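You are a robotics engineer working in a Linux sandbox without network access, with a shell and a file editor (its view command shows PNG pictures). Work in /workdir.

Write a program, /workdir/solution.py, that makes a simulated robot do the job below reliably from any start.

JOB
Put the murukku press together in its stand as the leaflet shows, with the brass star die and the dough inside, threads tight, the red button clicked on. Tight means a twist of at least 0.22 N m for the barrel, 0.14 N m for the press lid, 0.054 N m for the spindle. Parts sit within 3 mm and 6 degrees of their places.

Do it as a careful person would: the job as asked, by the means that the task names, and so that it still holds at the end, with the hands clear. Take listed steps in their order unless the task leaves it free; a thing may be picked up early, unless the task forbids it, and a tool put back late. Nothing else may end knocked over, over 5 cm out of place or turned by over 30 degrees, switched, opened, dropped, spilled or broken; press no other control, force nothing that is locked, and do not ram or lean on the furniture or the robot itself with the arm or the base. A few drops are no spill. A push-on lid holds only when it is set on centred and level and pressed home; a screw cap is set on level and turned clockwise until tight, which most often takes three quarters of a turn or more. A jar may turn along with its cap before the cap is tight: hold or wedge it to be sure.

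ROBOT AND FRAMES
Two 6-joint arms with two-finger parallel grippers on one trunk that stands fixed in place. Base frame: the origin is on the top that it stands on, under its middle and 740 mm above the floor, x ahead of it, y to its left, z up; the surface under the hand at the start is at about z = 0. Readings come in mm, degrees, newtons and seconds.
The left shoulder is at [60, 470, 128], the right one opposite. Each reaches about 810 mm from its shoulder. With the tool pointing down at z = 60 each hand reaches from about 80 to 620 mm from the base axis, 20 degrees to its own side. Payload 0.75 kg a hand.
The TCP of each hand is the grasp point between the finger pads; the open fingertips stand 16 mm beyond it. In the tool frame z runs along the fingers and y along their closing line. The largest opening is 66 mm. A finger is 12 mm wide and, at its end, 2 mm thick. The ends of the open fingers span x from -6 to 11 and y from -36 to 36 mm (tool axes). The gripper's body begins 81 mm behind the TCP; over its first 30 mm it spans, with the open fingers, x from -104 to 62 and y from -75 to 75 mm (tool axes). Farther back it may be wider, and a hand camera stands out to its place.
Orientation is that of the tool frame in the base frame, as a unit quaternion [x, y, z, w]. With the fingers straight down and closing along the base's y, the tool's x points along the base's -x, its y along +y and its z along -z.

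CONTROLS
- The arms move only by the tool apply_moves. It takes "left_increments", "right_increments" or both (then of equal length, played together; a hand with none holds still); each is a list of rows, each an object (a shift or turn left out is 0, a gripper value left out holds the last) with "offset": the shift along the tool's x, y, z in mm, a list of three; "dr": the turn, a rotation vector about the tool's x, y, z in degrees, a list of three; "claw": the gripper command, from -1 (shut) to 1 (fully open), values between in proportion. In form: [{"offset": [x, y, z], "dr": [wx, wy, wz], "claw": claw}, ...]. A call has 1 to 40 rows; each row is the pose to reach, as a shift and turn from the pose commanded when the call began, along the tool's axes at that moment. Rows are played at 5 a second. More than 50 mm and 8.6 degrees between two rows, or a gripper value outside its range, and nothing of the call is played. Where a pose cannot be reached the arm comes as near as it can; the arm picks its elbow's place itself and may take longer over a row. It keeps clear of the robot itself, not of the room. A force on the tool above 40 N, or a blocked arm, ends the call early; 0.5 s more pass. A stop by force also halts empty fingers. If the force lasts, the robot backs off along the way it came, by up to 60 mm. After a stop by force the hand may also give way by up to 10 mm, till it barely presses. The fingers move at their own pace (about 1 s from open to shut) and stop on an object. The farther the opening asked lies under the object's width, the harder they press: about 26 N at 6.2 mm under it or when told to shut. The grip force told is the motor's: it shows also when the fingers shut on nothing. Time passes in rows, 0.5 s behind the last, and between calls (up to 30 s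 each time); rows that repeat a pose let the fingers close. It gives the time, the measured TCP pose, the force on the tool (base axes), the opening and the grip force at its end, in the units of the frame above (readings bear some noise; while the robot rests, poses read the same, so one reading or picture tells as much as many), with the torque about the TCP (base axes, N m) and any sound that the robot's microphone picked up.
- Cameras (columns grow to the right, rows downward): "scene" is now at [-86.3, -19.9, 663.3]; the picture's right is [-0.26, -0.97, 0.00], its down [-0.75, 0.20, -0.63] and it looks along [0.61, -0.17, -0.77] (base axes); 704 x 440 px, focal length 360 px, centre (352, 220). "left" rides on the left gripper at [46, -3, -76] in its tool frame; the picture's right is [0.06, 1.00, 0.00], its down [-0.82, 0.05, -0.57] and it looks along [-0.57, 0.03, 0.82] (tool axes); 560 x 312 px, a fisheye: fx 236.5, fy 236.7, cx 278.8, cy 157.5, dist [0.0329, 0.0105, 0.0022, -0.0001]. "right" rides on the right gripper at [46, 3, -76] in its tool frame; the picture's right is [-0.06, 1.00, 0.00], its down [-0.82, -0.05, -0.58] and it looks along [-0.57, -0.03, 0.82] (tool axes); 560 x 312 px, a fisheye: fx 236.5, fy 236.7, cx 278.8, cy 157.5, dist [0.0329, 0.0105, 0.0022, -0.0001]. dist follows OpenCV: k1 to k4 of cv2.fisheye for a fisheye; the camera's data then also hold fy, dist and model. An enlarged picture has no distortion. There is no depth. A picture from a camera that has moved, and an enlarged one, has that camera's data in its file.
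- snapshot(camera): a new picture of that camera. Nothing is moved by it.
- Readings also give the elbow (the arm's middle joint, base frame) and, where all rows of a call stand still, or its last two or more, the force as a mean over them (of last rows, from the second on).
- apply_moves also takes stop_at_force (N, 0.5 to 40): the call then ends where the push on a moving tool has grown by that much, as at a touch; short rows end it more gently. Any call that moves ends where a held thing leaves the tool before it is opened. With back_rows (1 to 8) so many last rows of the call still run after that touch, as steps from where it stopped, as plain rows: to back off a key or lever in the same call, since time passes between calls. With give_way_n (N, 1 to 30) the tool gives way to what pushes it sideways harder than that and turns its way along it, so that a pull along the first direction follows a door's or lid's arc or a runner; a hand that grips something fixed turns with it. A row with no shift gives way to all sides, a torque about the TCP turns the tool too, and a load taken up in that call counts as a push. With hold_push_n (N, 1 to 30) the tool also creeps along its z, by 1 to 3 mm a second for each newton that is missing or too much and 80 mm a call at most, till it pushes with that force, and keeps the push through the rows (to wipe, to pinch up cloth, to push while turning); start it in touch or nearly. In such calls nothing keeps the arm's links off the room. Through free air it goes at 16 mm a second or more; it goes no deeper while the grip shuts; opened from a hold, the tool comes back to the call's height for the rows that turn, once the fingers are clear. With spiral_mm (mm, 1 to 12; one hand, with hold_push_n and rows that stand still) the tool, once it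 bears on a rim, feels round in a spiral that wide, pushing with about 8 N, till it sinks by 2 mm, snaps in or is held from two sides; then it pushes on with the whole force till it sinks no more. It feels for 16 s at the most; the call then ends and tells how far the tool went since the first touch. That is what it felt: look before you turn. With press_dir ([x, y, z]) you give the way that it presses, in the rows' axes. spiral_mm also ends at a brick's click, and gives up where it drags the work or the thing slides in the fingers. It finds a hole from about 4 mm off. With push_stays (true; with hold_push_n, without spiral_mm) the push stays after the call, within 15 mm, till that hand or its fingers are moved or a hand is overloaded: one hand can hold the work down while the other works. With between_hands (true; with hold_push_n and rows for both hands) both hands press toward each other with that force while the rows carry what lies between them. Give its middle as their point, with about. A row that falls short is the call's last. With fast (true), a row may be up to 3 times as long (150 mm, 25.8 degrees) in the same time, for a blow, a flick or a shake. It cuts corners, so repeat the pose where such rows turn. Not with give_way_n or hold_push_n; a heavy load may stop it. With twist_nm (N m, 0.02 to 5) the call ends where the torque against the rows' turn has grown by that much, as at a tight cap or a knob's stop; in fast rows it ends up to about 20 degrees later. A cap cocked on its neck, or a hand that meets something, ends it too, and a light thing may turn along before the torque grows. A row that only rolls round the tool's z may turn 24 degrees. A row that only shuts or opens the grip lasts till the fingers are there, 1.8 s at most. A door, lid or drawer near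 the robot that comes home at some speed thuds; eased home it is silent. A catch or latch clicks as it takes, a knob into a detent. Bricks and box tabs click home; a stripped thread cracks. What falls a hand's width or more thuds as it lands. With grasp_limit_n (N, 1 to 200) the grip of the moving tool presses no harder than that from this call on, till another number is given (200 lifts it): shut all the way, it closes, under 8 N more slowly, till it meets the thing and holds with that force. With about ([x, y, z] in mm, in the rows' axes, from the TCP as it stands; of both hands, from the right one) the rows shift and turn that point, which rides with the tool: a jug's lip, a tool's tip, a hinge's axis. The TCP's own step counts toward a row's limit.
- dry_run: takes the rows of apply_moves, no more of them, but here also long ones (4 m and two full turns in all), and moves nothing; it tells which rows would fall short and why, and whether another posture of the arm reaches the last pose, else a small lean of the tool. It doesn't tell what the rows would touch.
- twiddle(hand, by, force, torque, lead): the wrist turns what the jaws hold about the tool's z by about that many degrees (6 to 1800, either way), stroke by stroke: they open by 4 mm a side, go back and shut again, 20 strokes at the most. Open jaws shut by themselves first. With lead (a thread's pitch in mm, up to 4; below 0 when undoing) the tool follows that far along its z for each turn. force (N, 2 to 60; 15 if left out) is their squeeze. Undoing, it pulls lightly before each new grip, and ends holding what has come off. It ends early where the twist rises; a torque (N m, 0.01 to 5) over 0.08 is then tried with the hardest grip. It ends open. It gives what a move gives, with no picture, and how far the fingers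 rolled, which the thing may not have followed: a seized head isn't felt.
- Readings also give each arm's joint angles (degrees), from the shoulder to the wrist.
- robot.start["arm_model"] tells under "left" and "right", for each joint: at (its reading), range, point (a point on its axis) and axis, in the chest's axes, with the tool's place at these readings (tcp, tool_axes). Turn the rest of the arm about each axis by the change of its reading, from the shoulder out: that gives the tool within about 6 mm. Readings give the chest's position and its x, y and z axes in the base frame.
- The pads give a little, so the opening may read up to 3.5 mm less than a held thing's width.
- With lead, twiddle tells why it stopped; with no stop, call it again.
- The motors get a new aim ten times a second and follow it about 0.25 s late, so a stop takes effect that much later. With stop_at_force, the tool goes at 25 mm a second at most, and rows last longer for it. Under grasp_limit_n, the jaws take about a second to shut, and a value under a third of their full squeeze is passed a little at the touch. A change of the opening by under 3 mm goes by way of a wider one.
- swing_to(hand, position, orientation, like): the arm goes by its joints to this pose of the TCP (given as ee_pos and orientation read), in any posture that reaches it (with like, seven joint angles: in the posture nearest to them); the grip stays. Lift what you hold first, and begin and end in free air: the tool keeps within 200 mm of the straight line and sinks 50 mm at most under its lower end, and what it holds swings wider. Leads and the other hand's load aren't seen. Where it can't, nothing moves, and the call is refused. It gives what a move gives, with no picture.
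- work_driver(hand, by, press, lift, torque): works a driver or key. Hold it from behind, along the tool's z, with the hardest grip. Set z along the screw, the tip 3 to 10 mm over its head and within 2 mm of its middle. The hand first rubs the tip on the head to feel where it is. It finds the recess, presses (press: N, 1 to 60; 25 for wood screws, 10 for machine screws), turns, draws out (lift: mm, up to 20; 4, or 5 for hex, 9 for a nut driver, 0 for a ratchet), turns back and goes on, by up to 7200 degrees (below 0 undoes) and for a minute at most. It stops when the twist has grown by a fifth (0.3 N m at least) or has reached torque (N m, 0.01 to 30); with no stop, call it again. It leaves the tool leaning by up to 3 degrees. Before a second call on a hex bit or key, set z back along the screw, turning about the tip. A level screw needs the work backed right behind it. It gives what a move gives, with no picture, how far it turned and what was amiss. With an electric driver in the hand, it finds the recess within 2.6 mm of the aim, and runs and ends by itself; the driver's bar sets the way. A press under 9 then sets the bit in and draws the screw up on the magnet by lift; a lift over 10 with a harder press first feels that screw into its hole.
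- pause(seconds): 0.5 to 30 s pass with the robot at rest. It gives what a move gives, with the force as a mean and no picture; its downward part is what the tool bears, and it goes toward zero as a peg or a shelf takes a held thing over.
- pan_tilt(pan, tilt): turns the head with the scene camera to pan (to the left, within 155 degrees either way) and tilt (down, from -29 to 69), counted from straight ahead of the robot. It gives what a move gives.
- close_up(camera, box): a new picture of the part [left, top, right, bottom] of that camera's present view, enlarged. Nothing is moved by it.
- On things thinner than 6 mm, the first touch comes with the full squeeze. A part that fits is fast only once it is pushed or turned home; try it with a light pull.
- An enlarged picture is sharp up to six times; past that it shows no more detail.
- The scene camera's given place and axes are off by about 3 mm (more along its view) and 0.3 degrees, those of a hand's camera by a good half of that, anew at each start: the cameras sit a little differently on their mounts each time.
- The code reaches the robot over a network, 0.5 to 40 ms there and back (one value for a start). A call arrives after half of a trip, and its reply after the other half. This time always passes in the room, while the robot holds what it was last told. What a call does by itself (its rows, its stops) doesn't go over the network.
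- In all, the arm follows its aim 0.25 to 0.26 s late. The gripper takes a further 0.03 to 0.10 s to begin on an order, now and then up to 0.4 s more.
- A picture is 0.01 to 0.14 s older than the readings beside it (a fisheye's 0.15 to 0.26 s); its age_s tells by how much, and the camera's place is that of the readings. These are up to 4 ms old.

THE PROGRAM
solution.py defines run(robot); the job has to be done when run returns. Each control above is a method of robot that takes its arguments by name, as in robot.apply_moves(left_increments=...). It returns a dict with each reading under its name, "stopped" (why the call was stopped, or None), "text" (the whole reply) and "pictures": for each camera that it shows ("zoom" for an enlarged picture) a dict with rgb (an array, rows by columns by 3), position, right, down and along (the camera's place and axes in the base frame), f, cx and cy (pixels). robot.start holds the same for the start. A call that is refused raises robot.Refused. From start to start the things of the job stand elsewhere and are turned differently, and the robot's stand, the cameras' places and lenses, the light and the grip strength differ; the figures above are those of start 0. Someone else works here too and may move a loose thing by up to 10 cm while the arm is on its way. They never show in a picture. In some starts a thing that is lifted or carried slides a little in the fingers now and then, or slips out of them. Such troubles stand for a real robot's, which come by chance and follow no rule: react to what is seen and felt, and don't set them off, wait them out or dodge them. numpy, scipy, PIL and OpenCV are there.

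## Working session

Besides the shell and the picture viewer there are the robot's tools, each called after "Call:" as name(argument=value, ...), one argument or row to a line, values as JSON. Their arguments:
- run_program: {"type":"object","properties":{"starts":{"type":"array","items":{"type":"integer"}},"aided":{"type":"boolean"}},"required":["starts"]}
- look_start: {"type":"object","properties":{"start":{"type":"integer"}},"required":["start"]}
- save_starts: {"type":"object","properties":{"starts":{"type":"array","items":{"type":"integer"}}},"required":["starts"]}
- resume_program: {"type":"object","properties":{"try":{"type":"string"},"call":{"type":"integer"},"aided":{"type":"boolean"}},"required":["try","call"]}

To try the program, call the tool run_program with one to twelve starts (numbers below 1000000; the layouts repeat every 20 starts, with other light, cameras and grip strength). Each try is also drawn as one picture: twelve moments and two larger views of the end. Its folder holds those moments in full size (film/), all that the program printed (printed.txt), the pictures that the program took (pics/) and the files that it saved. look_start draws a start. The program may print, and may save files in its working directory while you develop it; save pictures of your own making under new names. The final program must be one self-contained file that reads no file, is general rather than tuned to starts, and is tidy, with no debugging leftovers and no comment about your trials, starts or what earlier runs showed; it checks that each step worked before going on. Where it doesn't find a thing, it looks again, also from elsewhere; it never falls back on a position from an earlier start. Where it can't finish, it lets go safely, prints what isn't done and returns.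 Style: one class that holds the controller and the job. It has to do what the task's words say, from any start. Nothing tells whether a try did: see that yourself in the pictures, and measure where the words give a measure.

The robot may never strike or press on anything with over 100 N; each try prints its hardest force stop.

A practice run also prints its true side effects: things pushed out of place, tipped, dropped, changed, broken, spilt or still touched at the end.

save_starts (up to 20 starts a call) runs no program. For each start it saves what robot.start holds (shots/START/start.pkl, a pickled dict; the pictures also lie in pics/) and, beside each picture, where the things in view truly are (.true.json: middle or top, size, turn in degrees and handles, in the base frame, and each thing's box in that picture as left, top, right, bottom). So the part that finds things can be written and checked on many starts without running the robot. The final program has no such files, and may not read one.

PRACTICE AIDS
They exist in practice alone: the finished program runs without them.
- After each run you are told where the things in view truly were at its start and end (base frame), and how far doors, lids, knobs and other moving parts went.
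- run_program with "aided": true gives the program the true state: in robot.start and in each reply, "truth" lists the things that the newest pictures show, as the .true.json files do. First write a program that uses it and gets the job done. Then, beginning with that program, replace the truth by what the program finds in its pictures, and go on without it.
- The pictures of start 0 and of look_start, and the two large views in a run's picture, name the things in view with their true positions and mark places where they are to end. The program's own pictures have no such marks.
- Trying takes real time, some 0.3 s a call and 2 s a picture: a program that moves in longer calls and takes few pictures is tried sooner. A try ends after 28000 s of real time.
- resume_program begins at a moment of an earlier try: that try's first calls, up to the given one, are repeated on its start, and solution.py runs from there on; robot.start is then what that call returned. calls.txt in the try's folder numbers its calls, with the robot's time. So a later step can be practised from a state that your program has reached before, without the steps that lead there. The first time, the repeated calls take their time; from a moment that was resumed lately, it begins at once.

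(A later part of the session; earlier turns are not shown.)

```bash
mkdir -p /workdir/dev; cd /workdir; cat > dev/kin.py <<'EOF'
import numpy as np
from scipy.spatial.transform import Rotation as Ro
def rot(ax,a):
    v=np.zeros(3);v[ax]=a
    return Ro.from_rotvec(v).as_matrix()
def T(R=np.eye(3),p=(0,0,0)):
    M=np.eye(4);M[:3,:3]=R;M[:3,3]=p;return M
SG={'left':-1,'right':1}
def frames(hand,q):
    s=SG[hand]
    M=T(p=(60,-470*s,128));F=[]
    for (off,ax,sg),a in zip([((0,0,0),2,s),((0,0,0),1,1),((59.55,0,300),1,1),((0,0,200),2,s),((0,0,100),1,1),((0,0,104.75),2,s)],q):
        M=M@T(rot(ax,sg*a),off);F.append((M,M[:3,ax]*sg))
    return F,M@T(p=(0,0,95))
def fk(hand,q): return frames(hand,q)[1]
def jac(hand,q):
    F,E=frames(hand,q)
    return np.array([np.r_[np.cross(a,E[:3,3]-M[:3,3]),a] for M,a in F]).T
def ik(hand,E,q0):
    q=np.array(q0,float)
    for i in range(50):
        C=fk(hand,q)
        e=np.r_[E[:3,3]-C[:3,3],Ro.from_matrix(E[:3,:3]@C[:3,:3].T).as_rotvec()]
        W=np.array([1,1,1,200,200,200.])
        J=jac(hand,q)*W[:,None]
        d=np.linalg.solve(J.T@J+1e-1*np.eye(6),J.T@(e*W))
        q+=d*min(1,0.3/max(1e-9,abs(d).max()))
        if abs(d).max()<1e-7:break
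    return q
def readq(rep,h): return np.radians(np.delete(rep[h+'_joint angles'],2))
def readT(rep,h): return T(Ro.from_quat(rep[h+'_orientation']).as_matrix(),rep[h+'_ee_pos'])
DOWN=np.diag([-1.,1,-1])
def toolR(yaw=0,pitch=0):
    # yaw: heading of the view; pitch: fingers lean forward along that heading
    return rot(2,np.radians(yaw))@rot(1,-np.radians(pitch))@DOWN
def rows(C,G,step=35,ang=8,claw=None):
    D=np.linalg.inv(C)@G;rv=Ro.from_matrix(D[:3,:3]).as_rotvec(degrees=True)
    n=max(1,int(np.ceil(max(np.linalg.norm(D[:3,3])/step,np.linalg.norm(rv)/ang))))
    out=[{'offset':(D[:3,3]*k/n).tolist(),'dr':(rv*k/n).tolist()} for k in range(1,n+1)]
    if claw is not None:
        for r in out:r['claw']=claw
    return out
EOF
cat > solution.py <<'EOF'
import sys; sys.path.insert(0,'/workdir/dev')
from kin import *
import pickle,time
def run(robot):
    log=[]
    rep=robot.start
    cmd={h:T(DOWN,rep[h+'_ee_pos']) for h in SG}
    def strip(r): return {k:v for k,v in r.items() if k!='pictures'}
    log.append(('start',None,None,strip(rep)))
    def go(h,G,tag='',**k):
        t0=time.time()
        r=robot.apply_moves(**{h+'_increments':rows(cmd[h],G,**k)})
        cmd[h]=G
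        log.append((tag,h,G,strip(r),time.time()-t0))
        if r['stopped']: print(r['text'])
        return r
    def snap(c):
        r=robot.snapshot(camera=c); log.append(('pic',c,r['pictures'][c],None))
    h='left'
    rng=np.random.default_rng(0)
    poses=[(380,330,170,0,0),(380,200,170,-30,0),(350,100,170,-40,0),(330,80,130,0,0),(330,80,130,-60,0),(330,80,130,30,0),(330,80,130,-40,20),(330,80,170,-40,45),(300,30,150,-10,20),(250,80,200,0,0),(200,50,160,0,10),(200,250,180,-20,10),(280,380,190,-60,10),(420,250,190,-120,0),(460,170,150,-140,0),(395,80,110,-50,0),(395,80,170,-50,0),(395,80,200,-50,30),(330,80,130,0,0)]
    for i,(x,y,z,yaw,pit) in enumerate(poses):
        G=T(toolR(yaw,pit),(x,y,z))
        go(h,G,'big');snap(h)
        if i in (3,15):
            for ax in range(3):
                for d in [1,2,3,4,6,8,10,9,8,7,6,4,2,0]:
                    G2=G.copy();G2[ax,3]+=d
                    go(h,G2,f'small{ax}')
                    if d in(10,0):snap(h)
            r=robot.pause(seconds=5);log.append(('pause',h,cmd[h],strip(r),0))
    pickle.dump(log,open('log.pkl','wb'))
EOF
```

```text
(no output)
```

Call:
run_program(
  starts=[17],
  aided=true,
)

```text
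start 17: the program ran to its end; ended at 109 s after 136 calls; force stops 0; side effects: none; picture: runs/005_start17/film.png
truly, at the start (base frame, mm): die cup middle [202.0, -59.0, 24.0], turned 104.0 degrees; star die middle [425.0, 330.0, 26.0], turned -90.0 degrees; dough roll middle [349.0, -97.0, 42.0], turned -143.0 degrees; piston middle [263.0, -134.0, 28.0], turned -130.0 degrees; press crank middle [449.0, -338.0, 36.0], turned -20.0 degrees; barrel middle [258.0, 150.0, 60.0], turned 33.0 degrees; press lid middle [500.0, -97.0, 26.0], turned 131.0 degrees; spindle middle [415.0, -170.0, 59.0], turned -90.0 degrees; end button middle [306.0, -295.0, 20.0], turned 104.0 degrees; sev die middle [425.0, 410.0, 26.0], turned -90.0 degrees; ribbon die middle [425.0, 250.0, 26.0], turned -90.0 degrees; leaflet middle [628.0, 280.0, 145.0], turned -90.0 degrees; iron stand middle [395.0, 80.0, 26.0], turned -90.0 degrees; press board middle [460.0, 80.0, 19.0], turned -90.0 degrees
truly, at the end (base frame, mm): die cup middle [202.0, -59.0, 24.0], turned 104.0 degrees; star die middle [425.0, 330.0, 26.0], turned -90.0 degrees; dough roll middle [349.0, -97.0, 42.0], turned -143.0 degrees; piston middle [263.0, -134.0, 28.0], turned -130.0 degrees; press crank middle [449.0, -338.0, 36.0], turned -20.0 degrees; barrel middle [258.0, 150.0, 60.0], turned 33.0 degrees; press lid middle [500.0, -97.0, 26.0], turned 131.0 degrees; spindle middle [415.0, -170.0, 59.0], turned -90.0 degrees; end button middle [306.0, -295.0, 20.0], turned 104.0 degrees; iron stand middle [395.0, 80.0, 26.0], turned -90.0 degrees; press board middle [460.0, 80.0, 19.0], turned -90.0 degrees; ribbon die middle [425.0, 250.0, 26.0], turned -90.0 degrees; leaflet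 middle [628.0, 280.0, 145.0], turned -90.0 degrees; sev die middle [425.0, 410.0, 26.0], turned -90.0 degrees
```

```bash
cd /workdir; cat > tmp/an1.py <<'EOF'
import sys; sys.path.insert(0,'/workdir/dev')
from kin import *
import pickle
np.set_printoptions(precision=2,suppress=True,linewidth=200)
L=pickle.load(open('runs/005_start17/log.pkl','rb'))
pq=None
for e in L:
    if e[0] in('pic','start'):continue
    tag,h,G,r,dt=e
    q=ik(h,readT(r,h),readq(r,h)); qc=ik(h,G,q)
    if pq is None:pq=q
    print(tag[:6].ljust(6),np.array(r[h+'_ee_pos'])-G[:3,3],'dq',np.degrees(q-pq),'err',np.degrees(qc-q),'F',r[h+'_wrist_force'],f'{dt:.1f}')
    pq=q
EOF
python3 tmp/an1.py | head -64
```

```text
big    [1.3 1.6 3. ] dq [0. 0. 0. 0. 0. 0.] err [ 0.48 -0.4   1.06 -0.27 -1.29  0.87] F [-1.2, 1.0, 0.8] 1.5
big    [-1.9  4.3 -2.8] dq [ 16.69  12.65 -15.36  -0.2    3.31 -12.59] err [ 0.32 -0.09 -0.42 -0.07 -0.72 -0.02] F [-6.1, 6.6, -2.3] 1.1
big    [-0.7  3.5 -4.5] dq [ 11.76  10.76 -15.74   0.2    5.06   1.28] err [ 0.31 -0.35 -0.32 -0.27 -0.65  0.46] F [-5.6, 8.1, -3.5] 1.1
big    [2.  1.1 3.9] dq [ 3.41  1.56  3.58 -0.21 -6.14 43.32] err [ 0.3  -0.16  1.01 -0.06 -1.17  0.53] F [1.1, -0.6, 3.3] 1.4
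small0 [1.  1.1 2.5] dq [-0.04  0.09  0.13  0.09 -0.15 -0.05] err [ 0.24 -0.13  0.69 -0.15 -0.95  0.49] F [-1.3, 2.4, 1.6] 0.8
small0 [0.1 1.  1.3] dq [ 0.01  0.25 -0.17 -0.04  0.17  0.02] err [ 0.13 -0.26  0.67 -0.11 -1.05  0.37] F [-2.8, 2.6, 0.5] 0.8
small0 [-0.8  1.1  1.2] dq [-0.02 -0.    0.02 -0.   -0.02 -0.02] err [ 0.04 -0.14  0.46 -0.11 -0.95  0.29] F [-2.4, 3.6, -0.9] 0.7
small0 [-1.9  1.3  0.1] dq [-0.   -0.01  0.23  0.   -0.22 -0.  ] err [-0.05 -0.01  0.04 -0.11 -0.66  0.19] F [-4.1, 5.4, -1.0] 0.8
small0 [-3.   1.9 -1.3] dq [-0.11  0.24 -0.11 -0.04  0.12  0.12] err [-0.13 -0.01 -0.25 -0.07 -0.64 -0.12] F [-5.6, 8.1, -1.7] 0.7
small0 [-3.2  2.1 -1.4] dq [-0.16  0.25 -0.39 -0.07  0.23 -0.27] err [-0.17 -0.02 -0.25 -0.   -0.72 -0.05] F [-6.0, 8.0, -2.2] 0.8
small0 [-3.6  2.  -1.8] dq [-0.16  0.34 -0.47  0.02  0.29 -0.16] err [-0.2  -0.11 -0.17 -0.03 -0.86 -0.08] F [-7.2, 9.0, -2.1] 0.8
small0 [-2.1  1.8 -1.9] dq [-0.03  0.1  -0.14 -0.    0.04 -0.03] err [-0.07 -0.34  0.17 -0.03 -0.98  0.05] F [-4.2, 4.2, -1.8] 0.8
small0 [-1.1  1.8 -1.9] dq [0. 0. 0. 0. 0. 0.] err [ 0.03 -0.46  0.37 -0.03 -1.05  0.15] F [-2.1, 2.1, -0.2] 0.7
small0 [ 0.   1.7 -1.9] dq [-0.03 -0.04  0.06  0.07 -0.12 -0.04] err [ 0.16 -0.54  0.5  -0.09 -1.01  0.28] F [-1.0, 0.2, 1.3] 0.7
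small0 [ 0.9  1.8 -2.4] dq [ 0.   -0.01  0.12  0.   -0.1   0.  ] err [ 0.25 -0.65  0.58 -0.09 -0.98  0.38] F [4.2, -5.7, 1.4] 0.8
small0 [ 2.9  2.  -2.8] dq [ 0.01  0.05  0.   -0.07  0.04  0.02] err [ 0.43 -0.94  0.96 -0.03 -1.17  0.55] F [4.9, -6.4, 1.8] 0.7
small0 [ 3.   1.2 -3.8] dq [ 0.27  0.01  0.18 -0.06 -0.1   0.16] err [ 0.36 -1.18  1.16  0.04 -1.22  0.59] F [4.7, -7.8, 2.6] 0.7
small0 [ 2.7  2.  -7.6] dq [ 0.11 -0.    0.75  0.15 -0.36  0.08] err [ 0.45 -1.42  0.8  -0.12 -1.    0.7 ] F [6.8, -9.9, 0.8] 0.8
small1 [ 2.1  0.9 -7.8] dq [ 0.06 -0.05  0.12  0.   -0.07  0.18] err [ 0.32 -1.54  0.95 -0.12 -1.04  0.45] F [6.4, -9.4, 0.6] 0.7
small1 [ 1.2  1.1 -8.9] dq [-0.01 -0.16  0.47  0.03 -0.15 -0.01] err [ 0.26 -1.55  0.75 -0.15 -0.99  0.39] F [7.3, -9.8, 1.6] 0.8
small1 [ 1.   0.7 -8.8] dq [-0.02 -0.13  0.19 -0.   -0.06 -0.02] err [ 0.21 -1.59  0.83 -0.15 -1.03  0.35] F [7.2, -9.9, 1.2] 0.7
small1 [ 0.6  0.1 -8.4] dq [ 0.01 -0.13  0.13  0.   -0.    0.01] err [ 0.13 -1.63  0.97 -0.15 -1.12  0.27] F [6.7, -9.9, 0.9] 0.7
small1 [-0.7 -0.2 -7.8] dq [ 0.05 -0.51  0.7  -0.09 -0.26  0.06] err [-0.06 -1.46  0.8  -0.05 -1.06  0.06] F [6.2, -9.9, 1.6] 0.7
small1 [-1.6 -0.8 -8. ] dq [-0.01 -0.33  0.57 -0.   -0.24 -0.01] err [-0.19 -1.46  0.75 -0.05 -1.01 -0.07] F [6.2, -10.1, 0.5] 0.7
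small1 [-1.5 -1.6 -8.5] dq [-0.09 -0.17  0.37 -0.   -0.2  -0.09] err [-0.24 -1.62  0.91 -0.05 -1.01 -0.12] F [6.3, -9.9, 1.2] 0.7
small1 [-1.8 -0.2 -8.7] dq [ 0.   -0.09  0.19  0.   -0.1   0.  ] err [-0.17 -1.36  0.46 -0.05 -0.82 -0.05] F [5.7, -10.6, -0.2] 0.7
small1 [-1.7  0.8 -8.6] dq [-0.01  0.01 -0.03 -0.    0.02 -0.01] err [-0.09 -1.2   0.23 -0.05 -0.74  0.03] F [2.1, -4.6, -1.6] 0.7
small1 [-1.8  2.2 -8.7] dq [-0.03  0.04 -0.04  0.03  0.16  0.08] err [ 0.01 -1.08  0.   -0.08 -0.81  0.02] F [-0.3, -0.1, -2.9] 0.7
small1 [-1.8  3.2 -8.6] dq [ 0.   -0.   -0.01 -0.    0.02  0.  ] err [ 0.08 -0.91 -0.25 -0.08 -0.73  0.09] F [-0.9, -0.1, -2.3] 0.7
small1 [-1.2  4.2 -5.1] dq [-0.01 -0.07 -0.56  0.04  0.39 -0.13] err [ 0.22 -0.5  -0.21 -0.12 -0.92  0.36] F [-2.7, 6.1, -2.7] 0.7
small1 [-0.1  4.3 -1.9] dq [ 0.05  0.11 -0.8  -0.05  0.37  0.06] err [ 0.32 -0.27  0.05 -0.06 -1.09  0.44] F [-4.3, 7.9, -2.3] 0.7
small1 [ 0.1  5.2 -2. ] dq [ 0.05  0.33 -0.5   0.03  0.34  0.04] err [ 0.41 -0.25  0.01 -0.09 -1.22  0.54] F [-5.3, 8.9, -1.8] 0.7
small2 [ 0.2  5.1 -3. ] dq [-0.    0.03 -0.05 -0.    0.02 -0.  ] err [ 0.41 -0.32 -0.09 -0.09 -1.06  0.54] F [-5.9, 8.8, -1.9] 0.7
small2 [ 0.2  4.9 -3. ] dq [ 0.01  0.   -0.19  0.    0.19  0.01] err [ 0.4  -0.35 -0.03 -0.09 -1.08  0.53] F [-5.6, 9.1, -1.9] 0.7
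small2 [ 0.5  4.2 -2.2] dq [ 0.06  0.05 -0.43 -0.09  0.31  0.07] err [ 0.34 -0.43  0.25  0.   -1.22  0.45] F [-5.2, 8.9, -2.9] 0.7
small2 [ 0.3  4.3 -3.2] dq [-0.03  0.01 -0.01  0.09  0.07 -0.04] err [ 0.37 -0.47  0.12 -0.09 -1.11  0.49] F [-2.5, 5.8, -1.3] 0.7
small2 [ 0.3  4.6 -3.5] dq [-0.06 -0.06 -0.24  0.09  0.36 -0.07] err [ 0.43 -0.47  0.06 -0.18 -1.12  0.57] F [-4.6, 8.2, -2.2] 0.7
small2 [ 0.   4.6 -3.9] dq [ 0.08  0.05 -0.39 -0.13  0.52  0.1 ] err [ 0.34 -0.58  0.16 -0.05 -1.3   0.46] F [-5.0, 6.5, -2.4] 0.7
small2 [ 0.9  3.9 -3. ] dq [-0.03  0.03 -0.61 -0.03  0.42 -0.02] err [ 0.37 -0.66  0.47 -0.02 -1.36  0.49] F [-4.8, 8.3, -2.5] 0.7
small2 [ 0.9  3.8 -1.9] dq [ 0.01  0.01 -0.04  0.    0.03  0.01] err [ 0.36 -0.65  0.66 -0.02 -1.57  0.48] F [-2.0, 3.9, -0.9] 0.7
small2 [ 0.9  3.7 -0.9] dq [-0.02 -0.05  0.08  0.07 -0.12 -0.03] err [ 0.38 -0.57  0.73 -0.09 -1.62  0.51] F [-0.8, 2.0, -0.3] 0.7
small2 [1.5 2.5 0. ] dq [ 0.05  0.05 -0.06 -0.05 -0.31  0.05] err [ 0.34 -0.59  0.94 -0.04 -1.49  0.46] F [-0.7, 1.7, 1.0] 0.7
small2 [1.6 2.3 0.6] dq [ 0.    0.06 -0.02  0.   -0.04  0.  ] err [ 0.33 -0.62  1.1  -0.04 -1.63  0.45] F [-1.5, 4.2, 0.9] 0.7
small2 [2.2 1.6 2.1] dq [-0.05 -0.05  0.17  0.1  -0.47 -0.07] err [ 0.39 -0.51  1.22 -0.14 -1.51  0.52] F [2.4, -2.6, 2.9] 0.7
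small2 [2.2 1.4 3.2] dq [ 0.05  0.01  0.15 -0.09 -0.23  0.06] err [ 0.33 -0.46  1.35 -0.05 -1.62  0.45] F [2.1, -2.1, 2.5] 0.7
small2 [1.9 1.5 2.5] dq [-0.   -0.04  0.59  0.07 -0.64 -0.01] err [ 0.34 -0.35  1.05 -0.11 -1.33  0.47] F [2.2, -1.7, 2.6] 0.7
pause  [1.4 1.7 1.3] dq [ 0.05  0.13  0.03 -0.04  0.1   0.06] err [ 0.29 -0.48  1.02 -0.08 -1.43  0.41] F [0.9, -1.2, 1.3] 0.0
big    [ 1.8  2.2 -1.5] dq [ -0.03   0.15   0.3   -0.1   -0.32 -59.24] err [ 0.32 -0.63  0.72  0.02 -1.11 -0.35] F [2.8, -3.6, 1.9] 2.2
big    [ 0.3  2.6 -2.1] dq [ 0.07  0.03  0.07  0.13  0.25 88.93] err [ 0.25 -0.66  0.65 -0.1  -1.36  0.72] F [-2.0, 3.3, 0.3] 2.5
big    [-1.2  0.1 -8.2] dq [  2.86 -11.35  20.59  -7.39 -27.79 -63.51] err [-0.08 -1.24  0.53 -0.19 -0.99  0.2 ] F [5.0, -8.2, -0.2] 2.4
big    [ 0.3  1.8 -5.4] dq [  3.54 -12.21  16.67 -23.91 -24.42  22.39] err [ 0.14 -0.73  0.75 -1.98 -1.76  2.08] F [4.8, -6.9, 0.3] 1.6
big    [ 2.   6.2 -2.5] dq [  6.06  19.81 -32.92  13.42  41.11  17.74] err [ 0.51  0.23 -0.73 -0.11 -0.4   1.24] F [-3.0, 8.3, -2.4] 1.6
big    [-0.3  1.3 -9.4] dq [-3.4  -5.05 -2.8  17.49 19.38  2.46] err [-0.09 -1.51  0.38  0.29 -1.27  0.36] F [-0.6, 0.2, -4.6] 1.4
big    [1.  0.4 1.1] dq [ 11.39  -0.41   6.72  -8.92 -10.17  12.8 ] err [ 0.42 -0.57  1.13 -0.67 -1.41  1.15] F [1.6, -4.8, 2.2] 1.1
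big    [-1.3 -1.7  2.1] dq [-12.32 -38.03  39.38   2.09  -6.36 -31.46] err [-0.49 -0.61  0.96  0.04 -1.15 -0.65] F [1.7, -5.8, 1.9] 1.9
big    [-3.8  1.7 -0.4] dq [-46.64  -5.5    2.66  13.9    3.27 -89.49] err [-0.07  0.02  0.02  0.28 -1.2  -0.28] F [-4.5, 0.2, -3.5] 1.6
big    [-3.   4.8 -1.8] dq [ 14.45  39.88 -42.5   -6.62   9.77 -43.84] err [ 0.43  0.19 -0.63 -0.16 -0.7  -0.23] F [-7.9, 4.6, -3.1] 2.0
big    [-2.3  3.6 -2.8] dq [  5.71  17.65 -19.37  -0.21   1.93 -14.24] err [ 0.15 -0.18 -0.24  0.05 -0.91 -0.56] F [-9.5, 5.2, -3.1] 1.2
big    [-0.6  3.1 -2.7] dq [ 12.47   4.39   0.17  -0.01  -4.62 101.2 ] err [ 0.15 -0.49  0.31  0.06 -1.11  0.71] F [-5.9, 7.4, -1.7] 2.9
small0 [-1.5  3.  -2.8] dq [-0.    0.04 -0.04 -0.    0.01 -0.  ] err [ 0.07 -0.37  0.09  0.06 -1.    0.63] F [-6.0, 6.8, -0.8] 0.8
small0 [-2.3  2.6 -3.8] dq [ 0.01  0.13 -0.04  0.   -0.1   0.01] err [-0.03 -0.34 -0.14  0.06 -0.79  0.53] F [-9.1, 9.7, -1.3] 0.7
small0 [-2.9  2.2 -3.9] dq [-0.02  0.23 -0.37  0.05  0.25 -0.03] err [-0.09 -0.41 -0.05  0.01 -0.93  0.48] F [-8.5, 9.2, -1.5] 0.8
small0 [-3.8  2.1 -3.9] dq [ 0.02 -0.05  0.09 -0.05 -0.14  0.02] err [-0.19 -0.2  -0.41  0.06 -0.67  0.37] F [-8.3, 9.7, -1.8] 0.8
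small0 [-3.   1.8 -3. ] dq [-0.23  0.56 -1.15  0.04  0.69  0.02] err [-0.13 -0.44  0.18  0.02 -1.13  0.18] F [-8.1, 9.1, -2.3] 0.8
```

```bash
cd /workdir; cat > tmp/an1.py <<'EOF'
import sys; sys.path.insert(0,'/workdir/dev')
from kin import *
import pickle
np.set_printoptions(precision=2,suppress=True,linewidth=200)
L=pickle.load(open('runs/005_start17/log.pkl','rb'))
r0=L[0][3];h='left'
print(r0['left_ee_pos'],r0['left_orientation'],r0['left_wrist_force'])
A=readT(r0,h)@np.linalg.inv(T(DOWN,r0['left_ee_pos']))
pq=ik(h,readT(r0,h),readq(r0,h))
for e in L:
    if e[0] in('pic','start'):continue
    tag,h,G,r,dt=e
    q=ik(h,readT(r,h),readq(r,h)); qc=ik(h,A@G,q)
    tau=jac(h,q).T@np.r_[np.array(r[h+'_wrist_force'])/1000,r[h+'_torque']]
    if tag=='big':print(tag[:6].ljust(6),'dq',np.degrees(q-pq).round(),'err',np.degrees(qc-q),'tau',tau)
    pq=q
EOF
python3 tmp/an1.py | head -64
```

```text
[394.6, 471.4, 201.8] [0.0, 1.0, -0.001, -0.01] [-0.8, 0.3, -1.0]
big    dq [23.  3.  2.  0. -6. 23.] err [ 0.21  0.12  0.33  0.3  -0.08  0.5 ] tau [-0.05 -0.22  0.27 -0.17  0.43 -0.11]
big    dq [ 17.  13. -15.  -0.   3. -13.] err [-0.01  0.35 -1.2   0.76  0.42 -0.44] tau [-0.57  0.51  2.73 -0.12  1.67  0.09]
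big    dq [ 12.  11. -16.   0.   5.   1.] err [-0.04  0.04 -1.23  0.7   0.51  0.08] tau [-0.22  1.21  3.09 -0.18  1.89 -0.07]
big    dq [ 3.  2.  4. -0. -6. 43.] err [ 0.02  0.04  0.3   0.96 -0.09  0.12] tau [-0.17 -1.43 -1.12 -0.11 -0.09 -0.09]
big    dq [ -0.   0.   0.  -0.  -0. -59.] err [ 0.05 -0.43  0.01  1.04 -0.03 -0.77] tau [-0.19 -0.79 -1.57  0.   -0.79  0.08]
big    dq [ 0.  0.  0.  0.  0. 89.] err [-0.02 -0.47 -0.06  0.91 -0.29  0.3 ] tau [-0.04 -0.08  0.92 -0.15  0.83 -0.08]
big    dq [  3. -11.  21.  -7. -28. -64.] err [-0.38 -1.22 -0.11  1.22  0.06 -0.68] tau [ 0.16  0.1  -2.59 -0.04 -1.74  0.07]
big    dq [  4. -12.  17. -24. -24.  22.] err [-0.21 -0.87  0.09  1.18 -1.07 -0.56] tau [-0.04  0.29 -2.18 -0.28 -1.06 -0.03]
big    dq [  6.  20. -33.  13.  41.  18.] err [ 0.18  0.27 -1.56  1.21  0.54  0.39] tau [-0.63  1.06  2.94  0.01  1.84 -0.11]
big    dq [-3. -5. -3. 17. 19.  2.] err [-0.59 -1.22 -0.74  1.37 -0.04 -0.13] tau [ 0.25  1.9   1.37  0.   -0.02 -0.05]
big    dq [ 11.  -0.   7.  -9. -10.  13.] err [ 0.   -0.63  0.18  0.53 -0.33  0.38] tau [ 0.08 -0.72 -1.79 -0.09 -0.95 -0.08]
big    dq [-12. -38.  39.   2.  -6. -31.] err [-1.29 -0.51 -0.08  1.29  0.1  -1.81] tau [ 0.38 -0.31 -2.21  0.12 -1.36  0.06]
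big    dq [-47.  -6.   3.  14.   3. -89.] err [-0.45  0.65 -0.96  0.73  0.25 -0.53] tau [0.24 0.46 2.05 0.06 0.85 0.09]
big    dq [ 14.  40. -43.  -7.  10. -44.] err [ 0.12  0.8  -1.46  0.53  0.45 -0.58] tau [-0.01  0.64  2.83  0.1   1.71  0.07]
big    dq [  6.  18. -19.  -0.   2. -14.] err [-0.07  0.35 -1.    0.82  0.16 -0.8 ] tau [0.64 1.27 3.12 0.32 2.07 0.11]
big    dq [ 12.   4.   0.  -0.  -5. 101.] err [-0.05 -0.21 -0.31  1.01 -0.1   0.42] tau [-0.12  1.14  2.8  -0.15  1.96 -0.07]
big    dq [ -0.   0. -10.   0.  11.  -0.] err [-0.11 -0.42 -1.29  0.88  0.53  0.39] tau [-0.12  1.85  2.61 -0.06  1.5  -0.06]
big    dq [  0. -22.  33.   0. -41.   1.] err [-0.49 -1.21  0.3   1.47 -0.6  -0.93] tau [-0.01  0.23 -2.55  0.06 -1.87  0.05]
big    dq [  6.  12. -10.  -0.  27.  56.] err [-0.07  0.05 -0.93  1.17  0.43 -0.01] tau [-0.47  0.7   2.96 -0.3   1.95 -0.06]
```

```bash
cd /workdir; cat > tmp/an1.py <<'EOF'
import sys; sys.path.insert(0,'/workdir/dev')
from kin import *
import pickle
from scipy.optimize import least_squares
np.set_printoptions(precision=2,suppress=True,linewidth=200)
L=pickle.load(open('runs/005_start17/log.pkl','rb'))
r0=L[0][3];h='left'
C0=T(DOWN,r0['left_ee_pos'])
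pq=ik(h,readT(r0,h),readq(r0,h));D=[]
for e in L:
    if e[0] in('pic','start'):continue
    tag,h,G,r,dt=e
    q=ik(h,readT(r,h),readq(r,h))
    D.append((G,q,np.degrees(q-pq),tag));pq=q
def errs(x):
    C=T(Ro.from_rotvec(np.radians(x[3:6])).as_matrix()@DOWN,C0[:3,3]+x[:3]);A=C@np.linalg.inv(C0)
    return np.array([np.degrees(ik(h,A@G,q)-q) for G,q,dq,tag in D if tag=='big'])
dq=np.array([d[2] for d in D if d[3]=='big']);m=abs(dq)>1.5
def res(x): return np.r_[((errs(x)-x[6:12]*np.sign(dq)-x[12:18])*m).ravel(),x[12:18]*0.1,x[:3]*0.01]
s=least_squares(res,np.zeros(18),diff_step=None,x_scale=1,max_nfev=10)
print(s.x.reshape(3,6))
E=errs(s.x)
for a,b,c in zip(dq,E,s.fun[:-9].reshape(-1,6)):print(a.round(),b,c)
EOF
python3 tmp/an1.py | head -64
```

```text
[[-2.26  0.4   6.93 -0.19  0.18  0.29]
 [ 0.21  0.42  0.62  0.28  0.28  0.46]
 [ 0.02 -0.88 -0.94  0.11  0.39  0.4 ]]
[23.  3.  2.  0. -6. 23.] [ 0.41 -0.89  0.19 -0.02  0.16  1.05] [ 0.18 -0.43  0.51 -0.    0.04  0.19]
[ 17.  13. -15.  -0.   3. -13.] [ 0.25 -0.43 -1.46  0.2   0.68  0.18] [0.03 0.03 0.11 0.   0.   0.23]
[ 12.  11. -16.   0.   5.   1.] [ 0.24 -0.51 -1.66 -0.    0.82  0.67] [ 0.01 -0.05 -0.09 -0.    0.15 -0.  ]
[ 3.  2.  4. -0. -6. 43.] [ 0.25 -0.49 -0.1   0.21  0.21  0.74] [ 0.02 -0.02  0.22  0.    0.1  -0.12]
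[ -0.   0.   0.  -0.  -0. -59.] [ 0.27 -0.96 -0.39  0.29  0.27 -0.14] [ 0.   -0.   -0.    0.    0.   -0.09]
[ 0.  0.  0.  0.  0. 89.] [ 0.2  -0.99 -0.46  0.16  0.02  0.93] [-0.   -0.   -0.   -0.   -0.    0.07]
[  3. -11.  21.  -7. -28. -64.] [-0.08 -1.75 -0.45  0.12  0.44  0.23] [-0.31 -0.45 -0.13  0.29  0.32  0.28]
[  4. -12.  17. -24. -24.  22.] [ 0.2  -1.35 -0.24 -0.5  -0.34  0.8 ] [-0.03 -0.05  0.07 -0.33 -0.46 -0.06]
[  6.  20. -33.  13.  41.  18.] [ 0.46 -0.02 -2.06  0.25  1.07  0.98] [ 0.24  0.45 -0.49 -0.13  0.4   0.12]
[-3. -5. -3. 17. 19.  2.] [-0.16 -1.54 -1.25  0.54  0.29  0.59] [ 0.03 -0.24  0.32  0.16 -0.39 -0.26]
[ 11.  -0.   7.  -9. -10.  13.] [ 0.37 -0.75 -0.35 -0.41  0.13  1.1 ] [ 0.15  0.   -0.04 -0.24  0.01  0.24]
[-12. -38.  39.   2.  -6. -31.] [-0.33 -0.91 -0.43  0.3   0.48 -0.44] [-0.15  0.4  -0.12 -0.08  0.36 -0.38]
[-47.  -6.   3.  14.   3. -89.] [-0.06 -0.42 -1.12  0.44  0.45  0.22] [ 0.12  0.88 -0.8   0.06 -0.22  0.27]
[ 14.  40. -43.  -7.  10. -44.] [ 0.33 -0.09 -1.67  0.1   0.69 -0.05] [ 0.1   0.37 -0.11  0.27  0.02  0.  ]
[  6.  18. -19.  -0.   2. -14.] [ 0.06 -0.45 -1.27  0.31  0.42 -0.37] [-0.17  0.01  0.29  0.   -0.25 -0.31]
[ 12.   4.   0.  -0.  -5. 101.] [ 0.09 -0.82 -0.7   0.33  0.21  0.92] [-0.14 -0.36 -0.    0.    0.09  0.06]
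[ -0.   0. -10.   0.  11.  -0.] [ 0.1  -0.94 -1.84  0.2   0.9   0.83] [ 0.   -0.   -0.27 -0.    0.23  0.  ]
[  0. -22.  33.   0. -41.   1.] [-0.15 -1.84 -0.03  0.35 -0.34 -0.06] [-0.   -0.54  0.28 -0.   -0.46 -0.  ]
[  6.  12. -10.  -0.  27.  56.] [ 0.16 -0.48 -1.32  0.42  0.73  0.62] [-0.07 -0.01  0.24  0.    0.06 -0.24]
```

```bash
cd /workdir; python3 -c "
import pickle,numpy as np
from PIL import Image
L=pickle.load(open('runs/005_start17/log.pkl','rb'))
P=[e[2] for e in L if e[0]=='pic'];print(len(P))
ix=[0,2,3,12,13,14,16,21,30]
W=Image.new('RGB',(560*3,312*3))
for k,i in enumerate(ix): W.paste(Image.fromarray(P[i]['rgb']),((k%3)*560,(k//3)*312))
W.save('tmp/a.png')
"
```

```text
31
```

View /workdir/tmp/a.png

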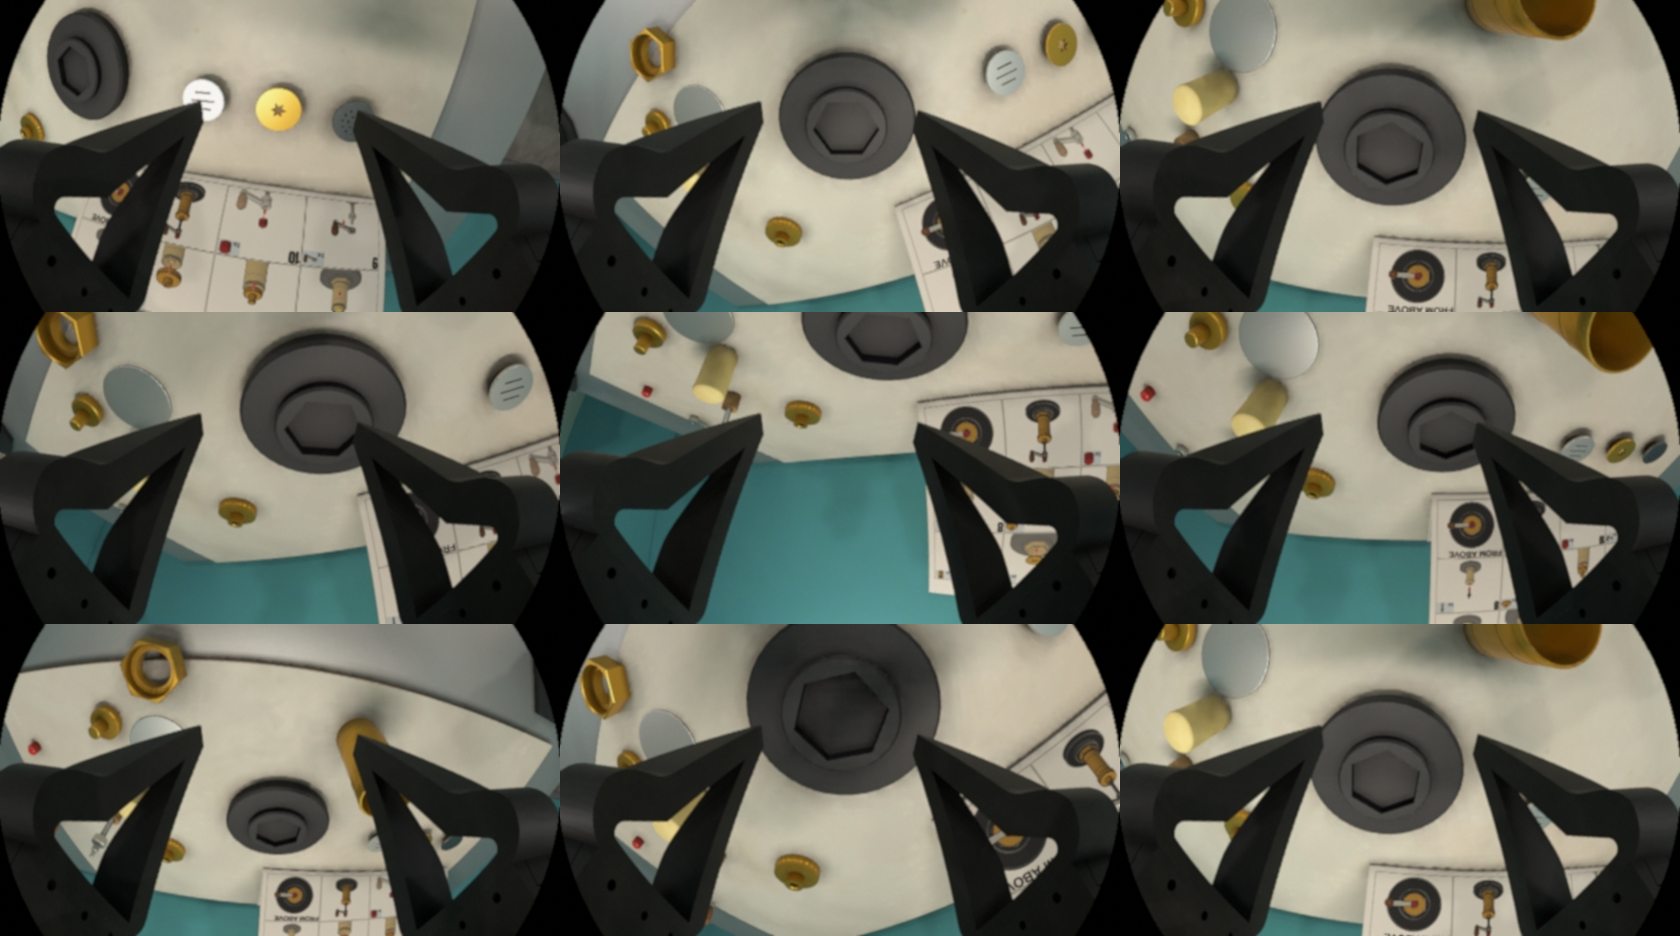

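```bash
cd /workdir
cat > dev/vis.py <<'EOF'
import numpy as np, cv2
from scipy.spatial import ConvexHull
from scipy.spatial.transform import Rotation as Ro
from kin import T
def cone(r0,z0,z1,r1=None,x=0.,hole=False):
    return dict(r0=r0,r1=r0 if r1 is None else r1,z0=z0,z1=z1,x=x,hole=hole)
def hull(pts,hole=False):
    pts=np.array(pts,float);h=ConvexHull(pts);ed=[]
    for i,(s,nb) in enumerate(zip(h.simplices,h.neighbors)):
        for k,j in enumerate(nb):
            if j>i and h.equations[i,:3]@h.equations[j,:3]<0.97: ed.append(pts[np.delete(s,k)])
    return dict(planes=np.unique(h.equations.round(4),axis=0),edges=np.array(ed),hole=hole,pts=pts)
def hexa(af,z0,z1,af1=None,hole=False):
    a=np.radians(30+60*np.arange(6))
    return hull([(w/np.sqrt(3)*np.cos(t),w/np.sqrt(3)*np.sin(t),z) for w,z in((af,z0),(af1 or af,z1)) for t in a],hole)
def box(x0,x1,y0,y1,z0,z1):
    return hull([(x,y,z) for x in(x0,x1) for y in(y0,y1) for z in(z0,z1)])
def inside(shape,P,m=0.15):
    full=np.zeros(P.shape[:-1],bool)
    for s in shape:
        g=m if s['hole'] else -m
        if 'planes' in s: I=(P@s['planes'][:,:3].T+s['planes'][:,3]).max(-1)<g
        else:
            z=P[...,2];r=s['r0']+(s['r1']-s['r0'])*(z-s['z0'])/(s['z1']-s['z0'])
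            I=(z>s['z0']-g)&(z<s['z1']+g)&(np.hypot(P[...,0]-s['x'],P[...,1])<r+g)
        full=full&~I if s['hole'] else full|I
    return full
def edges(shape,eye,step):
    P=[];D=[]
    def line(a,b):
        L=np.linalg.norm(b-a);n=int(L/step)
        if n<1:return
        P.append(a+np.outer((np.arange(n)+.5)/n,b-a));D.append(np.tile((b-a)/L,(n,1)))
    seen=set()
    for s in shape:
        if 'planes' in s:
            for a,b in s['edges']:
                key=tuple(((a+b)/2).round(1))
                if key not in seen: seen.add(key);line(a,b)
            continue
        for r,z in((s['r0'],s['z0']),(s['r1'],s['z1'])):
            if (r,z,s['x']) in seen: continue
            seen.add((r,z,s['x']))
            n=max(12,int(2*np.pi*r/step));t=np.arange(n)*2*np.pi/n
            P.append(np.c_[s['x']+r*np.cos(t),r*np.sin(t),np.full(n,z)]);D.append(np.c_[-np.sin(t),np.cos(t),np.zeros(n)])
        if s['hole']:continue
        k=(s['r1']-s['r0'])/(s['z1']-s['z0']);c=(s['r0']+k*(eye[2]-s['z0']))/max(1e-6,np.hypot(eye[0]-s['x'],eye[1]))
        if abs(c)<1:
            for t in np.arctan2(eye[1],eye[0]-s['x'])+np.array([1,-1])*np.arccos(c):
                line(*[np.array([s['x']+r*np.cos(t),r*np.sin(t),z]) for r,z in((s['r0'],s['z0']),(s['r1'],s['z1']))])
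    return np.vstack(P),np.vstack(D)
def bounds(shape):
    Q=[]
    for s in shape:
        if s['hole']:continue
        if 'planes' in s:Q+=list(s['pts'])
        else:
            r=max(s['r0'],s['r1']);Q+=[(s['x']-r,-r,s['z0']),(s['x']+r,r,s['z1'])]
    Q=np.array(Q);return Q.min(0),Q.max(0)
def app(M,P): return P@M[:3,:3].T+M[:3,3]
def hidden(P,eye,shape,pose,m=0.15):
    I=np.linalg.inv(pose);P=app(I,P);d=app(I,eye)-P;L=np.linalg.norm(d,axis=1);d=d/L[:,None]+1e-12
    lo,hi=bounds(shape);a=(lo+min(m,0)-P)/d;b=(hi-min(m,0)-P)/d
    t0=np.maximum(np.minimum(a,b).max(1),0.5);t1=np.minimum(np.maximum(a,b).min(1),L)
    k=np.flatnonzero(t1>t0);out=np.zeros(len(P),bool)
    if len(k):
        t=t0[k,None]+(t1-t0)[k,None]*np.linspace(0,1,40)**1.3
        out[k]=inside(shape,P[k,None]+t[...,None]*d[k,None],m).any(1)
    return out
def campose(p): 
    U,_,V=np.linalg.svd(np.c_[p['right'],p['down'],p['along']]);return T(U@V,p['position'])
def project(p,C,P):
    X=(P-C[:3,3])@C[:3,:3]
    if p.get('dist') is None: u=X[...,:2]/np.maximum(X[...,2:],1e-3)
    else:
        r=np.maximum(np.hypot(X[...,0],X[...,1]),1e-9);t=np.arctan2(r,X[...,2]);k=p['dist'];t2=t*t
        u=X[...,:2]*(t*(1+t2*(k[0]+t2*(k[1]+t2*(k[2]+t2*k[3]))))/r)[...,None]
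    return u*[p['f'],p.get('fy') or p['f']]+[p['cx']-.5,p['cy']-.5]
def rays(p,C,uv):
    u=(np.asarray(uv,float)-[p['cx']-.5,p['cy']-.5])/[p['f'],p.get('fy') or p['f']]
    if p.get('dist') is None: X=np.concatenate([u,np.ones_like(u[...,:1])],-1)
    else:
        r=np.maximum(np.linalg.norm(u,axis=-1),1e-9);t=r.copy();k=p['dist']
        for _ in range(8):t2=t*t;t=r/(1+t2*(k[0]+t2*(k[1]+t2*(k[2]+t2*k[3]))))
        X=np.concatenate([u*(np.sin(t)/r)[...,None],np.cos(t)[...,None]],-1)
    X=X@C[:3,:3].T;return X/np.linalg.norm(X,axis=-1,keepdims=True)
def outline(p,C,shape,pose,occl=(),px=4):
    eye=C[:3,3];step=np.clip(px*np.linalg.norm(eye-pose[:3,3])/p['f'],0.6,6)
    P,D=edges(shape,app(np.linalg.inv(pose),eye),step);P=app(pose,P);D=D@pose[:3,:3].T
    uv=project(p,C,P);h,w=p['rgb'].shape[:2]
    ok=(uv[:,0]>3)&(uv[:,0]<w-4)&(uv[:,1]>3)&(uv[:,1]<h-4)
    if p.get('dist') is not None: ok&=np.hypot(uv[:,0]-p['cx'],uv[:,1]-p['cy'])<1.12*p['f']
    P,D=P[ok],D[ok]
    for s,q,m in[(shape,pose,0.15)]+list(occl):
        ok=~hidden(P,eye,s,q,m);P,D=P[ok],D[ok]
    return P,D
def match(p,C,P,D,reach):
    if 'img' not in p:p['img']=cv2.GaussianBlur(np.sqrt(p['rgb'].astype(np.float32)+8)*16,(0,0),0.7)
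    uv=project(p,C,P);t=project(p,C,P+0.1*D)-uv;t/=np.linalg.norm(t,axis=1,keepdims=True)+1e-12;n=np.c_[-t[:,1],t[:,0]]
    k=int(np.ceil(reach))+2;s=np.arange(-k,k+1.)
    prof=0
    for side in(-1.5,0,1.5):
        g=(uv[:,None]+side*t[:,None]+s[None,:,None]*n[:,None]).astype(np.float32)
        prof=prof+cv2.remap(p['img'],g[...,0],g[...,1],cv2.INTER_LINEAR,borderMode=cv2.BORDER_REPLICATE)/3
    G=np.linalg.norm(prof[:,2:]-prof[:,:-2],axis=2)/2;s=s[1:-1]
    a,b,c=G[:,:-2],G[:,1:-1],G[:,2:];s=s[1:-1]
    peak=(b>a)&(b>=c)&(b>2.0)
    sc=np.where(peak,np.sqrt(np.minimum(b,40))*np.exp(-.5*(s/(0.7*reach))**2),0);j=sc.argmax(1);i=np.arange(len(P))
    off=s[j]+.5*(a-c)[i,j]/np.minimum((a-2*b+c)[i,j],-1e-6)
    return uv,n,np.where(sc.max(1)>0,off,0),np.where(sc.max(1)>0,b[i,j],0)
def draw(p,C,P,scale=1,img=None,col=(255,0,255)):
    if img is None: img=cv2.resize(p['rgb'],None,fx=scale,fy=scale,interpolation=cv2.INTER_CUBIC)
    for u in (project(p,C,P)+.5)*scale-.5: cv2.circle(img,(int(u[0]*16),int(u[1]*16)),10,col,-1,cv2.LINE_AA,4)
    return img
def twist(M,x,piv):
    R=Ro.from_rotvec(x[3:]).as_matrix();return T(R,piv-R@piv+x[:3])@M
EOF
cat > dev/shapes.py <<'EOF'
from vis import *
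SH={
'iron stand':[cone(70,0,15),cone(70,15,18,67),cone(39,18,26),cone(39,26,28,37),hexa(55,18,28,hole=True)],
'die cup':[hexa(54,0,24),cone(24.5,12,24,hole=True),cone(18,0,12,hole=True)],
'star die':[cone(23.5,0,3)],
'barrel':[cone(24,0,95),cone(21.5,0,95,hole=True)],
'dough roll':[cone(19,0,60)],
'piston':[cone(20.5,0,10),cone(8,10,32)],
'press lid':[cone(28.5,0,16),cone(11,16,28),cone(5,0,28,hole=True)],
'spindle':[cone(5,0,58),cone(11,58,70),hexa(9,70,82),cone(3,82,94)],
'press crank':[cone(9,0,10),box(8,66,-5,5,2,8),cone(9,18,47,x=65),hexa(9.5,0,10,hole=True)],
'end button':[cone(9,0,12),cone(9,12,16,6)],
}
EOF
cat > tmp/ov.py <<'EOF'
import sys; sys.path.insert(0,'/workdir/dev')
from kin import *; from shapes import *
import json
from PIL import Image
d='runs/004_start17/pics/'
TR={t['name']:t for t in json.load(open('shots/17/pics/000_scene.true.json'))['things']}
ns=['iron stand','die cup','star die','barrel','piston','press lid','spindle','press crank','end button','dough roll']
W=np.zeros((600*2,400*5,3),np.uint8)
for i,n in enumerate(ns):
    p=json.load(open(d+f'{i+6:03d}_zoom.json'));p['rgb']=np.array(Image.open(d+f'{i+6:03d}_zoom.png').convert('RGB'))
    C=campose(p);t=TR[n]
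    B=T(rot(2,np.radians(t['yaw'])),t['centre'][:2]+[t['foot_top_z'][0]])
    if n=='press crank':B=B@T(p=(-33,0,0))
    for reach in(25,18,12,8,5,4,3):
        P,D=outline(p,C,SH[n],B);uv,nn,off,g=match(p,C,P,D,reach)
        J=np.stack([((project(p,C,P+0.1*e)-uv)*nn).sum(1)/0.1 for e in np.eye(3)[:2]],1)
        w=np.sqrt(np.minimum(g,15))/(1+(off/reach*2)**2)
        B[:2,3]+=np.linalg.lstsq(J*w[:,None],off*w,rcond=None)[0]
    print(n,B[:2,3]-t['centre'][:2])
    im=draw(p,C,outline(p,C,SH[n],B,px=5)[0],1.3)
    W[(i//5)*600:(i//5)*600+572,(i%5)*400:(i%5)*400+400]=im[:,258:658]
Image.fromarray(W).save('tmp/a.png')
EOF
python3 tmp/ov.py
```

```text
iron stand [0.91912802 2.92588355]
die cup [-0.03214896  0.51674911]
star die [0.77892141 0.83674251]
barrel [4.20194793 6.46651311]
piston [0.57440401 2.68953906]
press lid [2.12174828 3.78134486]
spindle [-0.00328498 -0.26294182]
press crank [-32.42164724  14.59832801]
end button [0.64685503 4.04891869]
dough roll [0.85925877 4.58130541]
```

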